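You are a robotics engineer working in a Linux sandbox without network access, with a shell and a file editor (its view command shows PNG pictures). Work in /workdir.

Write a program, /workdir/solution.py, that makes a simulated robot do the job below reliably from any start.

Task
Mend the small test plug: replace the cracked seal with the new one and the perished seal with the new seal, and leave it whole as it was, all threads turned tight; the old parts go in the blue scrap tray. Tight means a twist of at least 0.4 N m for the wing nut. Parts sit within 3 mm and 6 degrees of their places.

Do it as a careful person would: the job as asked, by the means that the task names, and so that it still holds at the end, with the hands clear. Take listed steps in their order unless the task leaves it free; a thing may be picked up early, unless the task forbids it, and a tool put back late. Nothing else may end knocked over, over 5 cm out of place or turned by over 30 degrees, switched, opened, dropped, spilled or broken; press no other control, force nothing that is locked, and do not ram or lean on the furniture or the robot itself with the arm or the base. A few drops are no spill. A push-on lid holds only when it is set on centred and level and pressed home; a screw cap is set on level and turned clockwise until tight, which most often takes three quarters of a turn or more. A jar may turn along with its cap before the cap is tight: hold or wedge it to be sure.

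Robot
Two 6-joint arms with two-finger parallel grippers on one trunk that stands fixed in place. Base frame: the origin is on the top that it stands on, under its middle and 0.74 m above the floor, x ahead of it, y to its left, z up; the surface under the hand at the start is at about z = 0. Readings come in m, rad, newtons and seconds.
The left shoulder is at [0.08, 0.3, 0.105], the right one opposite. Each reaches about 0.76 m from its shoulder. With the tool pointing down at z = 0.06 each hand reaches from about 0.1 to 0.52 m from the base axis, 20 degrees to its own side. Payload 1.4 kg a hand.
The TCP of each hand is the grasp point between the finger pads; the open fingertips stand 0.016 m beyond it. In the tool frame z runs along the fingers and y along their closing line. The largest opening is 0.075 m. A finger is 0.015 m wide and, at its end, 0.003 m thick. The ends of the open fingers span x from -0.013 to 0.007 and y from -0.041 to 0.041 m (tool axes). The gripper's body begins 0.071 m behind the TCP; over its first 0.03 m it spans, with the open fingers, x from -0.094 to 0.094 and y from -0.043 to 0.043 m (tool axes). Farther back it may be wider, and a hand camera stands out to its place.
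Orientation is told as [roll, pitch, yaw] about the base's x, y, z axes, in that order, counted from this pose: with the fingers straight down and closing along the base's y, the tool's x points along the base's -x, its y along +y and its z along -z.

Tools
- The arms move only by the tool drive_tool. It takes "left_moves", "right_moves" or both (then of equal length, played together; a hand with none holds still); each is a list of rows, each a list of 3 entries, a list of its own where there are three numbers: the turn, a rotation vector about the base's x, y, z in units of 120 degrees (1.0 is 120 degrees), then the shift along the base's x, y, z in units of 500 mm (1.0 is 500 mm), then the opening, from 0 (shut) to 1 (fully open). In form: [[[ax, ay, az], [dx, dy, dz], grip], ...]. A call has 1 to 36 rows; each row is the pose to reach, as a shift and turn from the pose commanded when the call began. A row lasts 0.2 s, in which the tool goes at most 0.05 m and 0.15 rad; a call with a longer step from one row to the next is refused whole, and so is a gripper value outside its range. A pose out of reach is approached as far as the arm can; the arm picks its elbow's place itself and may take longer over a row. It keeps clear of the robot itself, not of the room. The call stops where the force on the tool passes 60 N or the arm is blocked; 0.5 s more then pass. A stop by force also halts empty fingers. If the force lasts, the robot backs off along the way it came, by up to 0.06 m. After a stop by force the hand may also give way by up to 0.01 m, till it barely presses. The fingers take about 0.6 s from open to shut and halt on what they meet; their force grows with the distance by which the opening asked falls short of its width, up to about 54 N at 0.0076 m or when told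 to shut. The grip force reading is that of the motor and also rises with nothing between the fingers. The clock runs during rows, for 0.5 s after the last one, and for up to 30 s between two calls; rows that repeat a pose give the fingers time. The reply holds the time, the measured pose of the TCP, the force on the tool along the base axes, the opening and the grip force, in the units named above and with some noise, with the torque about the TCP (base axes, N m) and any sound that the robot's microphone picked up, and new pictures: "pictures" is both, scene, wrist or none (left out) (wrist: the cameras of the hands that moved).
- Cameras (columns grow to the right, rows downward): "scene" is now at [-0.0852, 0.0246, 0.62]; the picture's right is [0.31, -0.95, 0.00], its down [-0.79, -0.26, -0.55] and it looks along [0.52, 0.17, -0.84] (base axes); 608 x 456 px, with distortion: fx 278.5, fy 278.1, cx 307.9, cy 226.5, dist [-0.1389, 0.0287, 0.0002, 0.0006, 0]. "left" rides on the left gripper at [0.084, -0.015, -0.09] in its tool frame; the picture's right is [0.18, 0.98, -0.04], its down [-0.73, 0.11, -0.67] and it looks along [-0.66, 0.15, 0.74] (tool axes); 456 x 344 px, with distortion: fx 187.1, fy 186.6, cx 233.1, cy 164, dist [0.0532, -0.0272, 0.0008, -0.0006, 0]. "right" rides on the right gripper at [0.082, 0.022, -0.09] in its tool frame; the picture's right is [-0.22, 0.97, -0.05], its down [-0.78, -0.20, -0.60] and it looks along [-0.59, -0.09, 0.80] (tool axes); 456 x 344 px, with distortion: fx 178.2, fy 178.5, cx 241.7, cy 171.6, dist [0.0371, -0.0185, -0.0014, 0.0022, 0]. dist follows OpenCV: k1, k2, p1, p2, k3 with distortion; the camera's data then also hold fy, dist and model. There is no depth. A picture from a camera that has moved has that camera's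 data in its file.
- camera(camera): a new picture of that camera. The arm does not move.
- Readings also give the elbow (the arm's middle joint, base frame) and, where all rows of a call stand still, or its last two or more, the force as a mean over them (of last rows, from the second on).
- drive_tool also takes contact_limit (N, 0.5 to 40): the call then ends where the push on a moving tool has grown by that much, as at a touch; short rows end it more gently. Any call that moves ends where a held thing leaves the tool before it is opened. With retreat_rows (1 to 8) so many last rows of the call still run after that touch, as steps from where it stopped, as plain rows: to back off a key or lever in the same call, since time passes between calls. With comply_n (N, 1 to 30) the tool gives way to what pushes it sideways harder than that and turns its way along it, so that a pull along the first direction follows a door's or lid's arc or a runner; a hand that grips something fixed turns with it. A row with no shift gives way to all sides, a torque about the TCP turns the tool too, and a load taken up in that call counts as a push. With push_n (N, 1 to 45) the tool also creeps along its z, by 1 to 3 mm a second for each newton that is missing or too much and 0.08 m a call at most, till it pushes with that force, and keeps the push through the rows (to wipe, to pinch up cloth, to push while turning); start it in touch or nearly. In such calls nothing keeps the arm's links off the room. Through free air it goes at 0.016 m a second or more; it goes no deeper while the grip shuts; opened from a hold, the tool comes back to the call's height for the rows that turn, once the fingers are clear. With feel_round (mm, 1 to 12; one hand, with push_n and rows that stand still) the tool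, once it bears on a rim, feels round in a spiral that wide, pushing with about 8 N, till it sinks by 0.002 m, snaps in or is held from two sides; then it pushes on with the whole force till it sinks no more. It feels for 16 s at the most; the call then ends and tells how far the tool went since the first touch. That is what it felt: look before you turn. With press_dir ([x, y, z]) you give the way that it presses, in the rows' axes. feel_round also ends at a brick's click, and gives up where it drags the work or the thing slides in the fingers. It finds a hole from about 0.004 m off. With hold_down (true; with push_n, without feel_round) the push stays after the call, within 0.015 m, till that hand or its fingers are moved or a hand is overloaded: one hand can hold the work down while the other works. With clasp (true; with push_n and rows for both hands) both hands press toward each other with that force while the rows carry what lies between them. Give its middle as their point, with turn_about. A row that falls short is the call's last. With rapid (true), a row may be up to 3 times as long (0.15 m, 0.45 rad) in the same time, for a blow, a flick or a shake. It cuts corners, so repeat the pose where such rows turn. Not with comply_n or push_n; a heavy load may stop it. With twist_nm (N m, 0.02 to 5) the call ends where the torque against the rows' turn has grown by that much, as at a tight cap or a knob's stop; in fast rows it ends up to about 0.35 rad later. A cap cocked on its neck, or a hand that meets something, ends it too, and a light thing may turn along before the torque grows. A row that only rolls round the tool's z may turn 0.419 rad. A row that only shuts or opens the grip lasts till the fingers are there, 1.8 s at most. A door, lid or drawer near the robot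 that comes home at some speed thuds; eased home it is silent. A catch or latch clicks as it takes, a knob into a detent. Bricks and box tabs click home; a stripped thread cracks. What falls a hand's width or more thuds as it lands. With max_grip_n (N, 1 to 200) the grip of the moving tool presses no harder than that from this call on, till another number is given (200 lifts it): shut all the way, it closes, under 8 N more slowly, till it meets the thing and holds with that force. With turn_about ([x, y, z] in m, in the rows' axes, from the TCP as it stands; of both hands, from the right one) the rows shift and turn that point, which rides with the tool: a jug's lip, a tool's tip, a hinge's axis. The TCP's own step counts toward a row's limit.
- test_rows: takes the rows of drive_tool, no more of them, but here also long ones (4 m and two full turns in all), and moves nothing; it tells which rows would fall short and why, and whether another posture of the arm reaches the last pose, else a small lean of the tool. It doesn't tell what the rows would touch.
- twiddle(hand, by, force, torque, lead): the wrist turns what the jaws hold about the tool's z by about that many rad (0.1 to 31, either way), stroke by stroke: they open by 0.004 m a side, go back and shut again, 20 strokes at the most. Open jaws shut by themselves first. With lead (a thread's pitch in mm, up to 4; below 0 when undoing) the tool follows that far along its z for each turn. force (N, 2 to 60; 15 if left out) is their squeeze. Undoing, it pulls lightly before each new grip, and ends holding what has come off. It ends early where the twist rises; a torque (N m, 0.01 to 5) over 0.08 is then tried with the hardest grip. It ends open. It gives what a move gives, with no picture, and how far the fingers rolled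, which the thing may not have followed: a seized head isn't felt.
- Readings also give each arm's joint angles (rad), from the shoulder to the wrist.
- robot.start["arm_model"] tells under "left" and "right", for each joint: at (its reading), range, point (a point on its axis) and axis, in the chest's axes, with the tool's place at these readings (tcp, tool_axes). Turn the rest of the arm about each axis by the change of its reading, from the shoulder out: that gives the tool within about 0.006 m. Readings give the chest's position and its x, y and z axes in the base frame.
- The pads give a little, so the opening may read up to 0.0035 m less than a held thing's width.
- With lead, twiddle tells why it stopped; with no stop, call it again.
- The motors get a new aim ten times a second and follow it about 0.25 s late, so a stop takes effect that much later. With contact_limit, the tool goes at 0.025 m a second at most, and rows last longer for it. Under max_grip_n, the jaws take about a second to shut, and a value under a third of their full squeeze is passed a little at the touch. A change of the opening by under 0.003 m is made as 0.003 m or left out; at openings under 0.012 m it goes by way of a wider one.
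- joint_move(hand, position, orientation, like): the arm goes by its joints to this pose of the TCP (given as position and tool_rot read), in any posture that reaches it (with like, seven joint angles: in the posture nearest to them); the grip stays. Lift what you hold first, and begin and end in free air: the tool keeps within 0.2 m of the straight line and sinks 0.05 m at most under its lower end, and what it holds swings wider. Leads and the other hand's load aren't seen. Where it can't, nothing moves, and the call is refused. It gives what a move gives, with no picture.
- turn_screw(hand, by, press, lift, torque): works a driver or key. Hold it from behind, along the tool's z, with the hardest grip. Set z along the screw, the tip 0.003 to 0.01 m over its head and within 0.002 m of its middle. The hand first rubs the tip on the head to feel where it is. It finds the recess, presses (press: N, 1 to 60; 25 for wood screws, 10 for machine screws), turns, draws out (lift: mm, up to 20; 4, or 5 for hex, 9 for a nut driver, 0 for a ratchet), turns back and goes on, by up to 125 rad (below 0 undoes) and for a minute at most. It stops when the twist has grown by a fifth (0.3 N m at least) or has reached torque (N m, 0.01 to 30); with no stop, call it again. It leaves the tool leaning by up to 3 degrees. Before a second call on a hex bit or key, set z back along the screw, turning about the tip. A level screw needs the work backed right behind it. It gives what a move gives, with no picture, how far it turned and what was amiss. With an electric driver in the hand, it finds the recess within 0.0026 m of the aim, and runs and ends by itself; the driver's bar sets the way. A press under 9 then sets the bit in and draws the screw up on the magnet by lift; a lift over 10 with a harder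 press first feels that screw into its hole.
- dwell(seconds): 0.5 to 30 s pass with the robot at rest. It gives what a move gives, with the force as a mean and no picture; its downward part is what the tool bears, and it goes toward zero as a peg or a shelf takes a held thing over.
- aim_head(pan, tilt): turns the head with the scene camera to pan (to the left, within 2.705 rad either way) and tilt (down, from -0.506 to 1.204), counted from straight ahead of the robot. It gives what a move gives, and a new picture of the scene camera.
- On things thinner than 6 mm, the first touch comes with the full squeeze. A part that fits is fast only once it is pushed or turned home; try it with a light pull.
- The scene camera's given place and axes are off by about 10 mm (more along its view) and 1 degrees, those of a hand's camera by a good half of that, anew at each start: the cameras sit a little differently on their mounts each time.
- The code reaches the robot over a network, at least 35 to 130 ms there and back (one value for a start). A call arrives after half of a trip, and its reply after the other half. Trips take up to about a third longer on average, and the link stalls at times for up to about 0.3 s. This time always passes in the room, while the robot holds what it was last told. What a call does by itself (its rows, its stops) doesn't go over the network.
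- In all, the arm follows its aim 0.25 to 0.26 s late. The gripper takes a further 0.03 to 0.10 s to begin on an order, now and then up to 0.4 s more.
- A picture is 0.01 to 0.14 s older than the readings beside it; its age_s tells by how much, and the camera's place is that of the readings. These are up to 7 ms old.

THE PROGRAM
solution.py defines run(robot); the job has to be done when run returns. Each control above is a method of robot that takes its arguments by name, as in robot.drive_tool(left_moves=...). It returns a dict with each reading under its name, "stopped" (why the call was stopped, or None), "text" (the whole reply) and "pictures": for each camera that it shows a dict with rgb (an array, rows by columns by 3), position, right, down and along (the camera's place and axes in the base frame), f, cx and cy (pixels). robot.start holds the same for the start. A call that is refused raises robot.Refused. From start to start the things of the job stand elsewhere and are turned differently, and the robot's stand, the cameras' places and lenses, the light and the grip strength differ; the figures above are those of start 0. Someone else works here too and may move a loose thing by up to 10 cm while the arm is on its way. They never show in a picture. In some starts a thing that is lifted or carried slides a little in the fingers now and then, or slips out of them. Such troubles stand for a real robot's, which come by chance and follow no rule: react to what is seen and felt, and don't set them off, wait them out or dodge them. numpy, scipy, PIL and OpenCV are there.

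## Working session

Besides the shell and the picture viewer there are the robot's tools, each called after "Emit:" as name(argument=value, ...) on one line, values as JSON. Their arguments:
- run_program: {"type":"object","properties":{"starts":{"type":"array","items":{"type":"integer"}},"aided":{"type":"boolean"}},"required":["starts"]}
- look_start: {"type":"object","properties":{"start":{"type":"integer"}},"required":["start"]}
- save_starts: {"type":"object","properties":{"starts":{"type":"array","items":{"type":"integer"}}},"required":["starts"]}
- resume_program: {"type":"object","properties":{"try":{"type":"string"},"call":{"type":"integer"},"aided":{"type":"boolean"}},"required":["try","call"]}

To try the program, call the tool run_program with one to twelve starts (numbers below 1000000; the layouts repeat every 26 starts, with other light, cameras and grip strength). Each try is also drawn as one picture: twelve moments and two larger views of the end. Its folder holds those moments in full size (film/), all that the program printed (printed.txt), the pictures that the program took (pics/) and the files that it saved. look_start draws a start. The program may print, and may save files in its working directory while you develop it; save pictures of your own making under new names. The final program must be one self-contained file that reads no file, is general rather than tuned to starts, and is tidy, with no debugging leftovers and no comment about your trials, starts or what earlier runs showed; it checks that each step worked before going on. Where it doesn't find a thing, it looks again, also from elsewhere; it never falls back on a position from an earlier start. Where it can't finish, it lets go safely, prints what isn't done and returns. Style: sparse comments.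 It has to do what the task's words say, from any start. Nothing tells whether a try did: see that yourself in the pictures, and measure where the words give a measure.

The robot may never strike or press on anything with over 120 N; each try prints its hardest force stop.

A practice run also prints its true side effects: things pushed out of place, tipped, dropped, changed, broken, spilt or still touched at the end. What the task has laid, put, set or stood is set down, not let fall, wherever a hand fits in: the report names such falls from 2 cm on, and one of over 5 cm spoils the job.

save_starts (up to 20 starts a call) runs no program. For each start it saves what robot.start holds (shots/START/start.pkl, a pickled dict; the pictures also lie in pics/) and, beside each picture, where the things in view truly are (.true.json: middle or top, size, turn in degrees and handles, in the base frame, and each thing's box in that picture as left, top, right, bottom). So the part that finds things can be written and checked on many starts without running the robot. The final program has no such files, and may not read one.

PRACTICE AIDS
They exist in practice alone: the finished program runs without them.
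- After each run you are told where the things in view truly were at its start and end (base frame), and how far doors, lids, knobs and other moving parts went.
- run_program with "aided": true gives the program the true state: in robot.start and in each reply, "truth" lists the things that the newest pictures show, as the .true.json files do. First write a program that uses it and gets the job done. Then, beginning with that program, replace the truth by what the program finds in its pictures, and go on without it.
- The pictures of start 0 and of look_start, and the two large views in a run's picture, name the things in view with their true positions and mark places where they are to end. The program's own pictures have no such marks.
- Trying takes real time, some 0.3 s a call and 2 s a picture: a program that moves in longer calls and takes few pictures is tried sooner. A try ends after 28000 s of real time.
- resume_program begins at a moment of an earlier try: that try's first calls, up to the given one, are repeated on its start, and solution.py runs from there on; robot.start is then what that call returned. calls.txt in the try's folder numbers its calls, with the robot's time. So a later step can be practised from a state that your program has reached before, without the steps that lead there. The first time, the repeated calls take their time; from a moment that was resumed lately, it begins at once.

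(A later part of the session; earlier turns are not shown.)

Emit:
run_program(starts=[213,214,215,216,217,218,219,220,221,222,223,224])

```text
start 213: the program ran to its end; ended at 923 s after 730 calls; force stops 0; side effects: none; picture: runs/037_start213/film.png
truly, at the start (base frame, m): new seal middle [0.222, 0.022, 0.002]; yellow spacer middle [0.36, 0.186, 0.07], turned -140.0 degrees; new seal middle [0.453, 0.094, 0.002]; pressure plate middle [0.36, 0.186, 0.091], turned -140.0 degrees; wing nut middle [0.36, 0.186, 0.111], turned -140.0 degrees; cracked seal middle [0.36, 0.186, 0.059]; perished seal middle [0.36, 0.186, 0.08]; blue scrap tray inside top [0.509, 0.336, 0.0], turned -139.0 degrees; test plug body middle [0.36, 0.186, 0.069], turned -140.0 degrees; blue scrap tray middle [0.509, 0.336, 0.012], turned -139.0 degrees; leaflet middle [0.609, 0.014, 0.132], turned -142.0 degrees
truly, at the end (base frame, m): new seal middle [0.359, 0.185, 0.08]; yellow spacer middle [0.359, 0.186, 0.07], turned -103.0 degrees; new seal middle [0.359, 0.185, 0.059]; pressure plate middle [0.359, 0.186, 0.091], turned -84.0 degrees; wing nut middle [0.36, 0.186, 0.111], turned -85.0 degrees; cracked seal middle [0.534, 0.358, 0.007]; perished seal middle [0.485, 0.315, 0.007]; blue scrap tray inside top [0.509, 0.336, 0.0], turned -139.0 degrees; test plug body middle [0.36, 0.186, 0.069], turned -142.0 degrees; blue scrap tray middle [0.509, 0.336, 0.012], turned -139.0 degrees
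The plug is mended and tight, and the old seals are in the scrap tray.

start 214: the program ran to its end; ended at 1033 s after 783 calls; force stops 0; side effects: none; picture: runs/037_start214/film.png
truly, at the start (base frame, m): new seal middle [0.265, 0.181, 0.004]; yellow spacer middle [0.37, 0.166, 0.073], turned -128.0 degrees; new seal middle [0.308, -0.103, 0.004]; pressure plate middle [0.37, 0.166, 0.095], turned -129.0 degrees; wing nut middle [0.37, 0.166, 0.115], turned -129.0 degrees; cracked seal middle [0.37, 0.167, 0.062]; perished seal middle [0.37, 0.167, 0.084]; blue scrap tray inside top [0.447, 0.388, 0.002], turned -98.0 degrees; test plug body middle [0.37, 0.166, 0.072], turned -129.0 degrees; blue scrap tray middle [0.447, 0.388, 0.012], turned -98.0 degrees; leaflet middle [0.621, 0.066, 0.129], turned -134.0 degrees
truly, at the end (base frame, m): new seal middle [0.37, 0.166, 0.062]; yellow spacer middle [0.369, 0.167, 0.073], turned -76.0 degrees; new seal middle [0.369, 0.166, 0.084]; pressure plate middle [0.369, 0.167, 0.095], turned -95.0 degrees; wing nut middle [0.37, 0.167, 0.115], turned 143.0 degrees; cracked seal middle [0.453, 0.419, 0.008]; perished seal middle [0.442, 0.354, 0.008]; blue scrap tray inside top [0.447, 0.388, 0.002], turned -98.0 degrees; test plug body middle [0.37, 0.167, 0.072], turned -130.0 degrees; blue scrap tray middle [0.447, 0.388, 0.012], turned -98.0 degrees; leaflet middle [0.621, 0.066, 0.129], turned -134.0 degrees
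A step failed: stopped in row 26 (left hand): the held thing left the tool; the commanded pose is now the measured one.
A step failed: the wing nut isn't in the hand.
The plug is mended and tight, and the old seals are in the scrap tray.

start 215: the program ran to its end; ended at 1073 s after 902 calls; force stops 0; side effects: none; picture: runs/037_start215/film.png
truly, at the start (base frame, m): new seal middle [0.291, -0.065, -0.004]; yellow spacer middle [0.382, -0.048, 0.063], turned -84.0 degrees; new seal middle [0.51, -0.302, -0.004]; pressure plate middle [0.382, -0.048, 0.084], turned -84.0 degrees; wing nut middle [0.382, -0.048, 0.104], turned -84.0 degrees; cracked seal middle [0.382, -0.047, 0.053]; perished seal middle [0.382, -0.047, 0.074]; blue scrap tray inside top [0.317, 0.249, -0.006], turned -51.0 degrees; blue scrap tray middle [0.317, 0.249, 0.004], turned -51.0 degrees; test plug body middle [0.382, -0.048, 0.063], turned -84.0 degrees; leaflet middle [0.657, -0.091, 0.129], turned -91.0 degrees
truly, at the end (base frame, m): new seal middle [0.381, -0.049, 0.074]; yellow spacer middle [0.382, -0.048, 0.063], turned 19.0 degrees; new seal middle [0.384, -0.048, 0.053]; pressure plate middle [0.383, -0.048, 0.084], turned -41.0 degrees; wing nut middle [0.382, -0.048, 0.104], turned -4.0 degrees; cracked seal middle [0.336, 0.224, 0.0]; perished seal middle [0.294, 0.274, 0.0]; blue scrap tray inside top [0.317, 0.249, -0.006], turned -51.0 degrees; blue scrap tray middle [0.317, 0.249, 0.004], turned -51.0 degrees; test plug body middle [0.382, -0.048, 0.063], turned -86.0 degrees
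The plug is mended and tight, and the old seals are in the scrap tray.

start 216: the program ran to its end; ended at 903 s after 736 calls; force stops 0; side effects: none; picture: runs/037_start216/film.png
truly, at the start (base frame, m): new seal middle [0.119, 0.059, 0.005]; yellow spacer middle [0.344, -0.061, 0.07], turned -175.0 degrees; new seal middle [0.343, 0.052, 0.005]; pressure plate middle [0.344, -0.061, 0.091], turned -175.0 degrees; wing nut middle [0.344, -0.061, 0.111], turned -175.0 degrees; cracked seal middle [0.344, -0.061, 0.06]; perished seal middle [0.344, -0.061, 0.081]; blue scrap tray inside top [0.583, 0.009, 0.003], turned -140.0 degrees; leaflet middle [0.377, -0.35, 0.124], turned -174.0 degrees; test plug body middle [0.344, -0.061, 0.07], turned -175.0 degrees; blue scrap tray middle [0.583, 0.009, 0.014], turned -140.0 degrees
truly, at the end (base frame, m): new seal middle [0.343, -0.061, 0.081]; yellow spacer middle [0.344, -0.061, 0.07], turned -122.0 degrees; new seal middle [0.343, -0.061, 0.06]; pressure plate middle [0.344, -0.061, 0.091], turned -106.0 degrees; wing nut middle [0.344, -0.061, 0.111], turned -165.0 degrees; cracked seal middle [0.59, 0.052, 0.009]; perished seal middle [0.56, -0.005, 0.009]; blue scrap tray inside top [0.582, 0.011, 0.003], turned -140.0 degrees; leaflet middle [0.377, -0.35, 0.124], turned -174.0 degrees; test plug body middle [0.344, -0.061, 0.07], turned -178.0 degrees
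A step failed: stopped in row 19 (right hand): the held thing left the tool; the commanded pose is now the measured one.
A step failed: the wing nut isn't in the hand.
The plug is mended and tight, and the old seals are in the scrap tray.

start 217: the program ran to its end; ended at 1008 s after 772 calls; force stops 0; side effects: none; picture: runs/037_start217/film.png
truly, at the start (base frame, m): new seal middle [0.155, 0.229, 0.004]; yellow spacer middle [0.296, 0.165, 0.07], turned -129.0 degrees; new seal middle [0.371, 0.049, 0.004]; pressure plate middle [0.296, 0.165, 0.091], turned -129.0 degrees; wing nut middle [0.296, 0.165, 0.111], turned -129.0 degrees; cracked seal middle [0.296, 0.165, 0.06]; perished seal middle [0.296, 0.165, 0.081]; blue scrap tray inside top [0.494, 0.347, 0.002], turned -125.0 degrees; blue scrap tray middle [0.494, 0.347, 0.013], turned -125.0 degrees; test plug body middle [0.296, 0.165, 0.069], turned -129.0 degrees; leaflet middle [0.537, -0.043, 0.123], turned -128.0 degrees
truly, at the end (base frame, m): new seal middle [0.295, 0.165, 0.081]; yellow spacer middle [0.295, 0.165, 0.07], turned -89.0 degrees; new seal middle [0.295, 0.166, 0.06]; pressure plate middle [0.295, 0.165, 0.091], turned -101.0 degrees; wing nut middle [0.295, 0.165, 0.111], turned -72.0 degrees; cracked seal middle [0.479, 0.305, 0.008]; perished seal middle [0.513, 0.368, 0.008]; blue scrap tray inside top [0.494, 0.347, 0.002], turned -125.0 degrees; test plug body middle [0.295, 0.165, 0.069], turned -131.0 degrees; blue scrap tray middle [0.494, 0.347, 0.013], turned -125.0 degrees; leaflet middle [0.537, -0.043, 0.123], turned -128.0 degrees
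The plug is mended and tight, and the old seals are in the scrap tray.

start 218: the program ran to its end; ended at 1150 s after 865 calls; force stops 0; side effects: none; picture: runs/037_start218/film.png
truly, at the start (base frame, m): new seal middle [0.4, -0.029, 0.007]; yellow spacer middle [0.343, 0.064, 0.083], turned -84.0 degrees; new seal middle [0.375, -0.294, 0.007]; pressure plate middle [0.343, 0.064, 0.107], turned -84.0 degrees; wing nut middle [0.343, 0.064, 0.13], turned -84.0 degrees; cracked seal middle [0.343, 0.065, 0.071]; perished seal middle [0.343, 0.065, 0.095]; blue scrap tray inside top [0.269, 0.33, 0.004], turned -105.0 degrees; blue scrap tray middle [0.269, 0.33, 0.014], turned -105.0 degrees; test plug body middle [0.343, 0.064, 0.082], turned -84.0 degrees; leaflet middle [0.561, 0.058, 0.124], turned -93.0 degrees
truly, at the end (base frame, m): new seal middle [0.343, 0.063, 0.071]; yellow spacer middle [0.343, 0.064, 0.083], turned -77.0 degrees; new seal middle [0.342, 0.063, 0.096]; pressure plate middle [0.343, 0.064, 0.108], turned -79.0 degrees; wing nut middle [0.343, 0.064, 0.13], turned 16.0 degrees; cracked seal middle [0.269, 0.366, 0.011]; perished seal middle [0.262, 0.298, 0.011]; blue scrap tray inside top [0.269, 0.33, 0.004], turned -105.0 degrees; blue scrap tray middle [0.269, 0.33, 0.014], turned -105.0 degrees; test plug body middle [0.343, 0.064, 0.082], turned -86.0 degrees; leaflet middle [0.561, 0.058, 0.124], turned -93.0 degrees
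A step failed: the lower new seal can't be gripped.
The plug is mended and tight, and the old seals are in the scrap tray.

start 219: the program ran to its end; ended at 986 s after 732 calls; force stops 0; side effects: none; picture: runs/037_start219/film.png
truly, at the start (base frame, m): new seal middle [0.227, 0.035, -0.002]; yellow spacer middle [0.356, 0.214, 0.068], turned -141.0 degrees; new seal middle [0.327, 0.054, -0.002]; pressure plate middle [0.356, 0.214, 0.09], turned -141.0 degrees; wing nut middle [0.356, 0.214, 0.111], turned -141.0 degrees; cracked seal middle [0.356, 0.214, 0.057]; perished seal middle [0.356, 0.214, 0.079]; blue scrap tray inside top [0.457, 0.373, -0.005], turned -132.0 degrees; test plug body middle [0.356, 0.214, 0.067], turned -141.0 degrees; blue scrap tray middle [0.457, 0.373, 0.005], turned -132.0 degrees; leaflet middle [0.649, 0.043, 0.119], turned -141.0 degrees
truly, at the end (base frame, m): new seal middle [0.355, 0.215, 0.079]; yellow spacer middle [0.356, 0.214, 0.068], turned -146.0 degrees; new seal middle [0.356, 0.214, 0.057]; pressure plate middle [0.356, 0.213, 0.09], turned -145.0 degrees; wing nut middle [0.356, 0.214, 0.11], turned -168.0 degrees; cracked seal middle [0.478, 0.396, 0.001]; perished seal middle [0.436, 0.351, 0.001]; blue scrap tray inside top [0.457, 0.373, -0.005], turned -132.0 degrees; test plug body middle [0.356, 0.214, 0.067], turned -143.0 degrees; blue scrap tray middle [0.457, 0.373, 0.005], turned -132.0 degrees
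The plug is mended and tight, and the old seals are in the scrap tray.

start 220: the program ran to its end; ended at 1056 s after 841 calls; force stops 0; side effects: none; picture: runs/037_start220/film.png
truly, at the start (base frame, m): new seal middle [0.445, -0.213, -0.003]; yellow spacer middle [0.366, -0.055, 0.07], turned -83.0 degrees; new seal middle [0.233, -0.048, -0.003]; pressure plate middle [0.366, -0.055, 0.093], turned -83.0 degrees; wing nut middle [0.366, -0.055, 0.115], turned -83.0 degrees; cracked seal middle [0.366, -0.055, 0.059]; perished seal middle [0.366, -0.055, 0.082]; blue scrap tray inside top [0.346, 0.21, -0.005], turned -59.0 degrees; blue scrap tray middle [0.346, 0.21, 0.006], turned -59.0 degrees; test plug body middle [0.366, -0.055, 0.069], turned -83.0 degrees; leaflet middle [0.651, -0.055, 0.126], turned -90.0 degrees
truly, at the end (base frame, m): new seal middle [0.366, -0.056, 0.058]; yellow spacer middle [0.366, -0.055, 0.07], turned -39.0 degrees; new seal middle [0.367, -0.056, 0.082]; pressure plate middle [0.366, -0.055, 0.093], turned -50.0 degrees; wing nut middle [0.366, -0.055, 0.115], turned -138.0 degrees; cracked seal middle [0.363, 0.185, 0.001]; perished seal middle [0.328, 0.24, 0.001]; blue scrap tray inside top [0.346, 0.21, -0.005], turned -59.0 degrees; blue scrap tray middle [0.346, 0.21, 0.006], turned -59.0 degrees; test plug body middle [0.366, -0.055, 0.069], turned -85.0 degrees
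The plug is mended and tight, and the old seals are in the scrap tray.

start 221: the program ran to its end; ended at 1134 s after 787 calls; force stops 0; side effects: none; picture: runs/037_start221/film.png
truly, at the start (base frame, m): new seal middle [0.306, 0.137, 0.003]; yellow spacer middle [0.357, 0.206, 0.07], turned -137.0 degrees; new seal middle [0.224, 0.23, 0.003]; pressure plate middle [0.357, 0.206, 0.091], turned -137.0 degrees; wing nut middle [0.357, 0.206, 0.111], turned -137.0 degrees; cracked seal middle [0.357, 0.206, 0.059]; perished seal middle [0.357, 0.206, 0.081]; blue scrap tray inside top [0.419, 0.367, 0.001], turned -122.0 degrees; test plug body middle [0.357, 0.206, 0.069], turned -137.0 degrees; blue scrap tray middle [0.419, 0.367, 0.012], turned -122.0 degrees; leaflet middle [0.578, 0.06, 0.126], turned -130.0 degrees
truly, at the end (base frame, m): new seal middle [0.358, 0.204, 0.081]; yellow spacer middle [0.357, 0.206, 0.07], turned -86.0 degrees; new seal middle [0.358, 0.205, 0.059]; pressure plate middle [0.356, 0.206, 0.091], turned -106.0 degrees; wing nut middle [0.357, 0.206, 0.111], turned -64.0 degrees; cracked seal middle [0.436, 0.395, 0.007]; perished seal middle [0.392, 0.344, 0.007]; blue scrap tray inside top [0.419, 0.367, 0.001], turned -122.0 degrees; test plug body middle [0.357, 0.206, 0.069], turned -139.0 degrees; blue scrap tray middle [0.419, 0.367, 0.012], turned -122.0 degrees; leaflet middle [0.578, 0.06, 0.126], turned -130.0 degrees
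The plug is mended and tight, and the old seals are in the scrap tray.

start 222: the program ran to its end; ended at 1168 s after 926 calls; force stops 0; side effects: none; picture: runs/037_start222/film.png
truly, at the start (base frame, m): new seal middle [0.111, 0.101, 0.004]; yellow spacer middle [0.394, 0.139, 0.076], turned -140.0 degrees; new seal middle [0.25, 0.146, 0.004]; pressure plate middle [0.394, 0.139, 0.099], turned -140.0 degrees; wing nut middle [0.394, 0.139, 0.12], turned -140.0 degrees; cracked seal middle [0.395, 0.139, 0.065]; perished seal middle [0.395, 0.139, 0.087]; blue scrap tray inside top [0.54, 0.369, 0.002], turned -175.0 degrees; test plug body middle [0.394, 0.139, 0.075], turned -140.0 degrees; blue scrap tray middle [0.54, 0.369, 0.013], turned -175.0 degrees; leaflet middle [0.526, -0.077, 0.125], turned -130.0 degrees
truly, at the end (base frame, m): new seal middle [0.395, 0.139, 0.087]; yellow spacer middle [0.394, 0.139, 0.076], turned -107.0 degrees; new seal middle [0.393, 0.14, 0.065]; pressure plate middle [0.394, 0.139, 0.099], turned -118.0 degrees; wing nut middle [0.394, 0.139, 0.12], turned 34.0 degrees; cracked seal middle [0.568, 0.372, 0.008]; perished seal middle [0.5, 0.366, 0.008]; blue scrap tray inside top [0.54, 0.369, 0.002], turned -175.0 degrees; test plug body middle [0.394, 0.139, 0.075], turned -142.0 degrees; blue scrap tray middle [0.54, 0.369, 0.013], turned -175.0 degrees; leaflet middle [0.526, -0.077, 0.125], turned -130.0 degrees
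A step failed: stopped in row 7 (left hand): the held thing left the tool; the commanded pose is now the measured one.
A step failed: the wing nut isn't in the hand.
The plug is mended and tight, and the old seals are in the scrap tray.

start 223: the program ran to its end; ended at 1014 s after 834 calls; force stops 0; side effects: none; picture: runs/037_start223/film.png
truly, at the start (base frame, m): new seal middle [0.139, 0.259, -0.003]; yellow spacer middle [0.318, 0.131, 0.064], turned -137.0 degrees; new seal middle [0.456, 0.187, -0.003]; pressure plate middle [0.318, 0.131, 0.085], turned -137.0 degrees; wing nut middle [0.318, 0.131, 0.105], turned -137.0 degrees; cracked seal middle [0.318, 0.132, 0.053]; perished seal middle [0.318, 0.132, 0.074]; blue scrap tray inside top [0.536, 0.299, -0.005], turned -104.0 degrees; blue scrap tray middle [0.536, 0.299, 0.006], turned -104.0 degrees; test plug body middle [0.318, 0.131, 0.063], turned -137.0 degrees; leaflet middle [0.496, -0.048, 0.115], turned -135.0 degrees
truly, at the end (base frame, m): new seal middle [0.318, 0.131, 0.053]; yellow spacer middle [0.318, 0.131, 0.064], turned -70.0 degrees; new seal middle [0.319, 0.131, 0.074]; pressure plate middle [0.318, 0.131, 0.085], turned -91.0 degrees; wing nut middle [0.318, 0.131, 0.105], turned -131.0 degrees; cracked seal middle [0.543, 0.333, 0.001]; perished seal middle [0.527, 0.264, 0.001]; blue scrap tray inside top [0.537, 0.297, -0.005], turned -105.0 degrees; test plug body middle [0.318, 0.131, 0.063], turned -140.0 degrees; blue scrap tray middle [0.537, 0.297, 0.006], turned -105.0 degrees; leaflet middle [0.496, -0.048, 0.115], turned -135.0 degrees
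The plug is mended and tight, and the old seals are in the scrap tray.

start 224: the program ran to its end; ended at 1039 s after 840 calls; force stops 0; side effects: none; picture: runs/037_start224/film.png
truly, at the start (base frame, m): new seal middle [0.201, -0.116, 0.0]; yellow spacer middle [0.356, -0.034, 0.068], turned -87.0 degrees; new seal middle [0.475, -0.189, 0.0]; pressure plate middle [0.356, -0.034, 0.09], turned -87.0 degrees; wing nut middle [0.356, -0.034, 0.11], turned -87.0 degrees; cracked seal middle [0.356, -0.033, 0.057]; perished seal middle [0.356, -0.033, 0.079]; blue scrap tray inside top [0.398, 0.237, -0.002], turned -48.0 degrees; blue scrap tray middle [0.398, 0.237, 0.009], turned -48.0 degrees; test plug body middle [0.356, -0.034, 0.067], turned -87.0 degrees; leaflet middle [0.648, -0.124, 0.135], turned -80.0 degrees
truly, at the end (base frame, m): new seal middle [0.357, -0.033, 0.079]; yellow spacer middle [0.356, -0.034, 0.068], turned -79.0 degrees; new seal middle [0.356, -0.034, 0.057]; pressure plate middle [0.356, -0.034, 0.09], turned -80.0 degrees; wing nut middle [0.356, -0.034, 0.11], turned -139.0 degrees; cracked seal middle [0.412, 0.208, 0.004]; perished seal middle [0.376, 0.262, 0.004]; blue scrap tray inside top [0.398, 0.237, -0.002], turned -48.0 degrees; blue scrap tray middle [0.398, 0.237, 0.009], turned -48.0 degrees; test plug body middle [0.356, -0.034, 0.067], turned -89.0 degrees; leaflet middle [0.648, -0.124, 0.135], turned -80.0 degrees
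The plug is mended and tight, and the old seals are in the scrap tray.
```

```bash
cd /workdir && cmp solution.py runs/037_start214/solution.py && echo "same as tested" && python3 -m py_compile solution.py && grep -c -E "dbg|truth|open\(|pickle" solution.py; grep -n -E "^(import|from) " solution.py; for d in runs/037_*; do echo "$d: $(cat $d/printed.txt | cut -c1-90 | tr '\n' '|')"; done
```

```text
same as tested
0
2:import cv2
3:import numpy as np
4:from scipy import ndimage, optimize
5:from scipy.spatial.transform import Rotation
runs/037_start213: The plug is mended and tight, and the old seals are in the scrap tray.|
runs/037_start214: A step failed: stopped in row 26 (left hand): the held thing left the tool; the commanded |A step failed: the wing nut isn't in the hand.|The plug is mended and tight, and the old seals are in the scrap tray.|
runs/037_start215: The plug is mended and tight, and the old seals are in the scrap tray.|
runs/037_start216: A step failed: stopped in row 19 (right hand): the held thing left the tool; the commanded|A step failed: the wing nut isn't in the hand.|The plug is mended and tight, and the old seals are in the scrap tray.|
runs/037_start217: The plug is mended and tight, and the old seals are in the scrap tray.|
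runs/037_start218: A step failed: the lower new seal can't be gripped.|The plug is mended and tight, and the old seals are in the scrap tray.|
runs/037_start219: The plug is mended and tight, and the old seals are in the scrap tray.|
runs/037_start220: The plug is mended and tight, and the old seals are in the scrap tray.|
runs/037_start221: The plug is mended and tight, and the old seals are in the scrap tray.|
runs/037_start222: A step failed: stopped in row 7 (left hand): the held thing left the tool; the commanded p|A step failed: the wing nut isn't in the hand.|The plug is mended and tight, and the old seals are in the scrap tray.|
runs/037_start223: The plug is mended and tight, and the old seals are in the scrap tray.|
runs/037_start224: The plug is mended and tight, and the old seals are in the scrap tray.|
```

View /workdir/runs/037_start214/film.png

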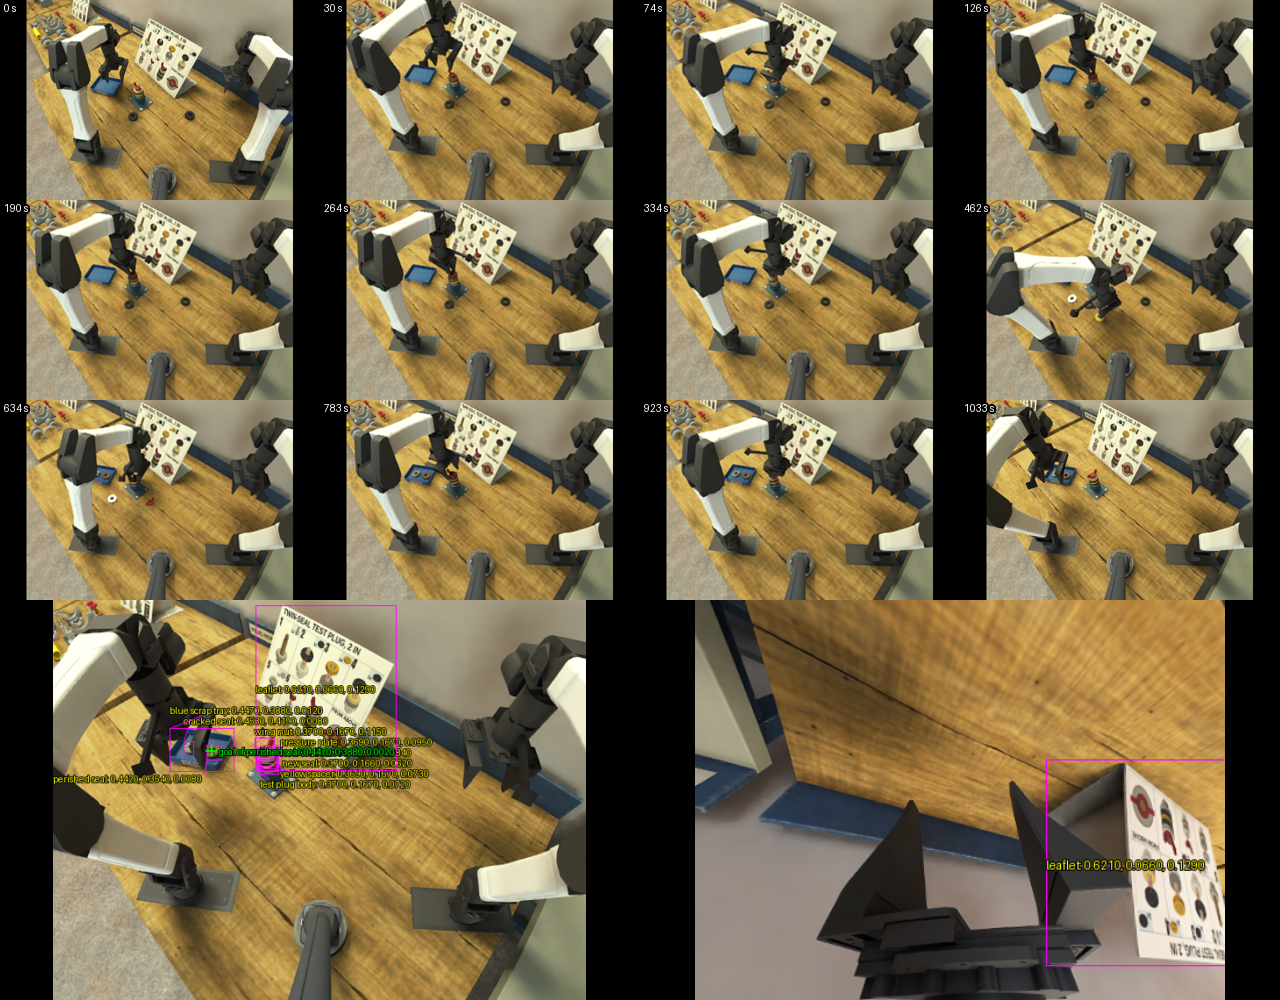

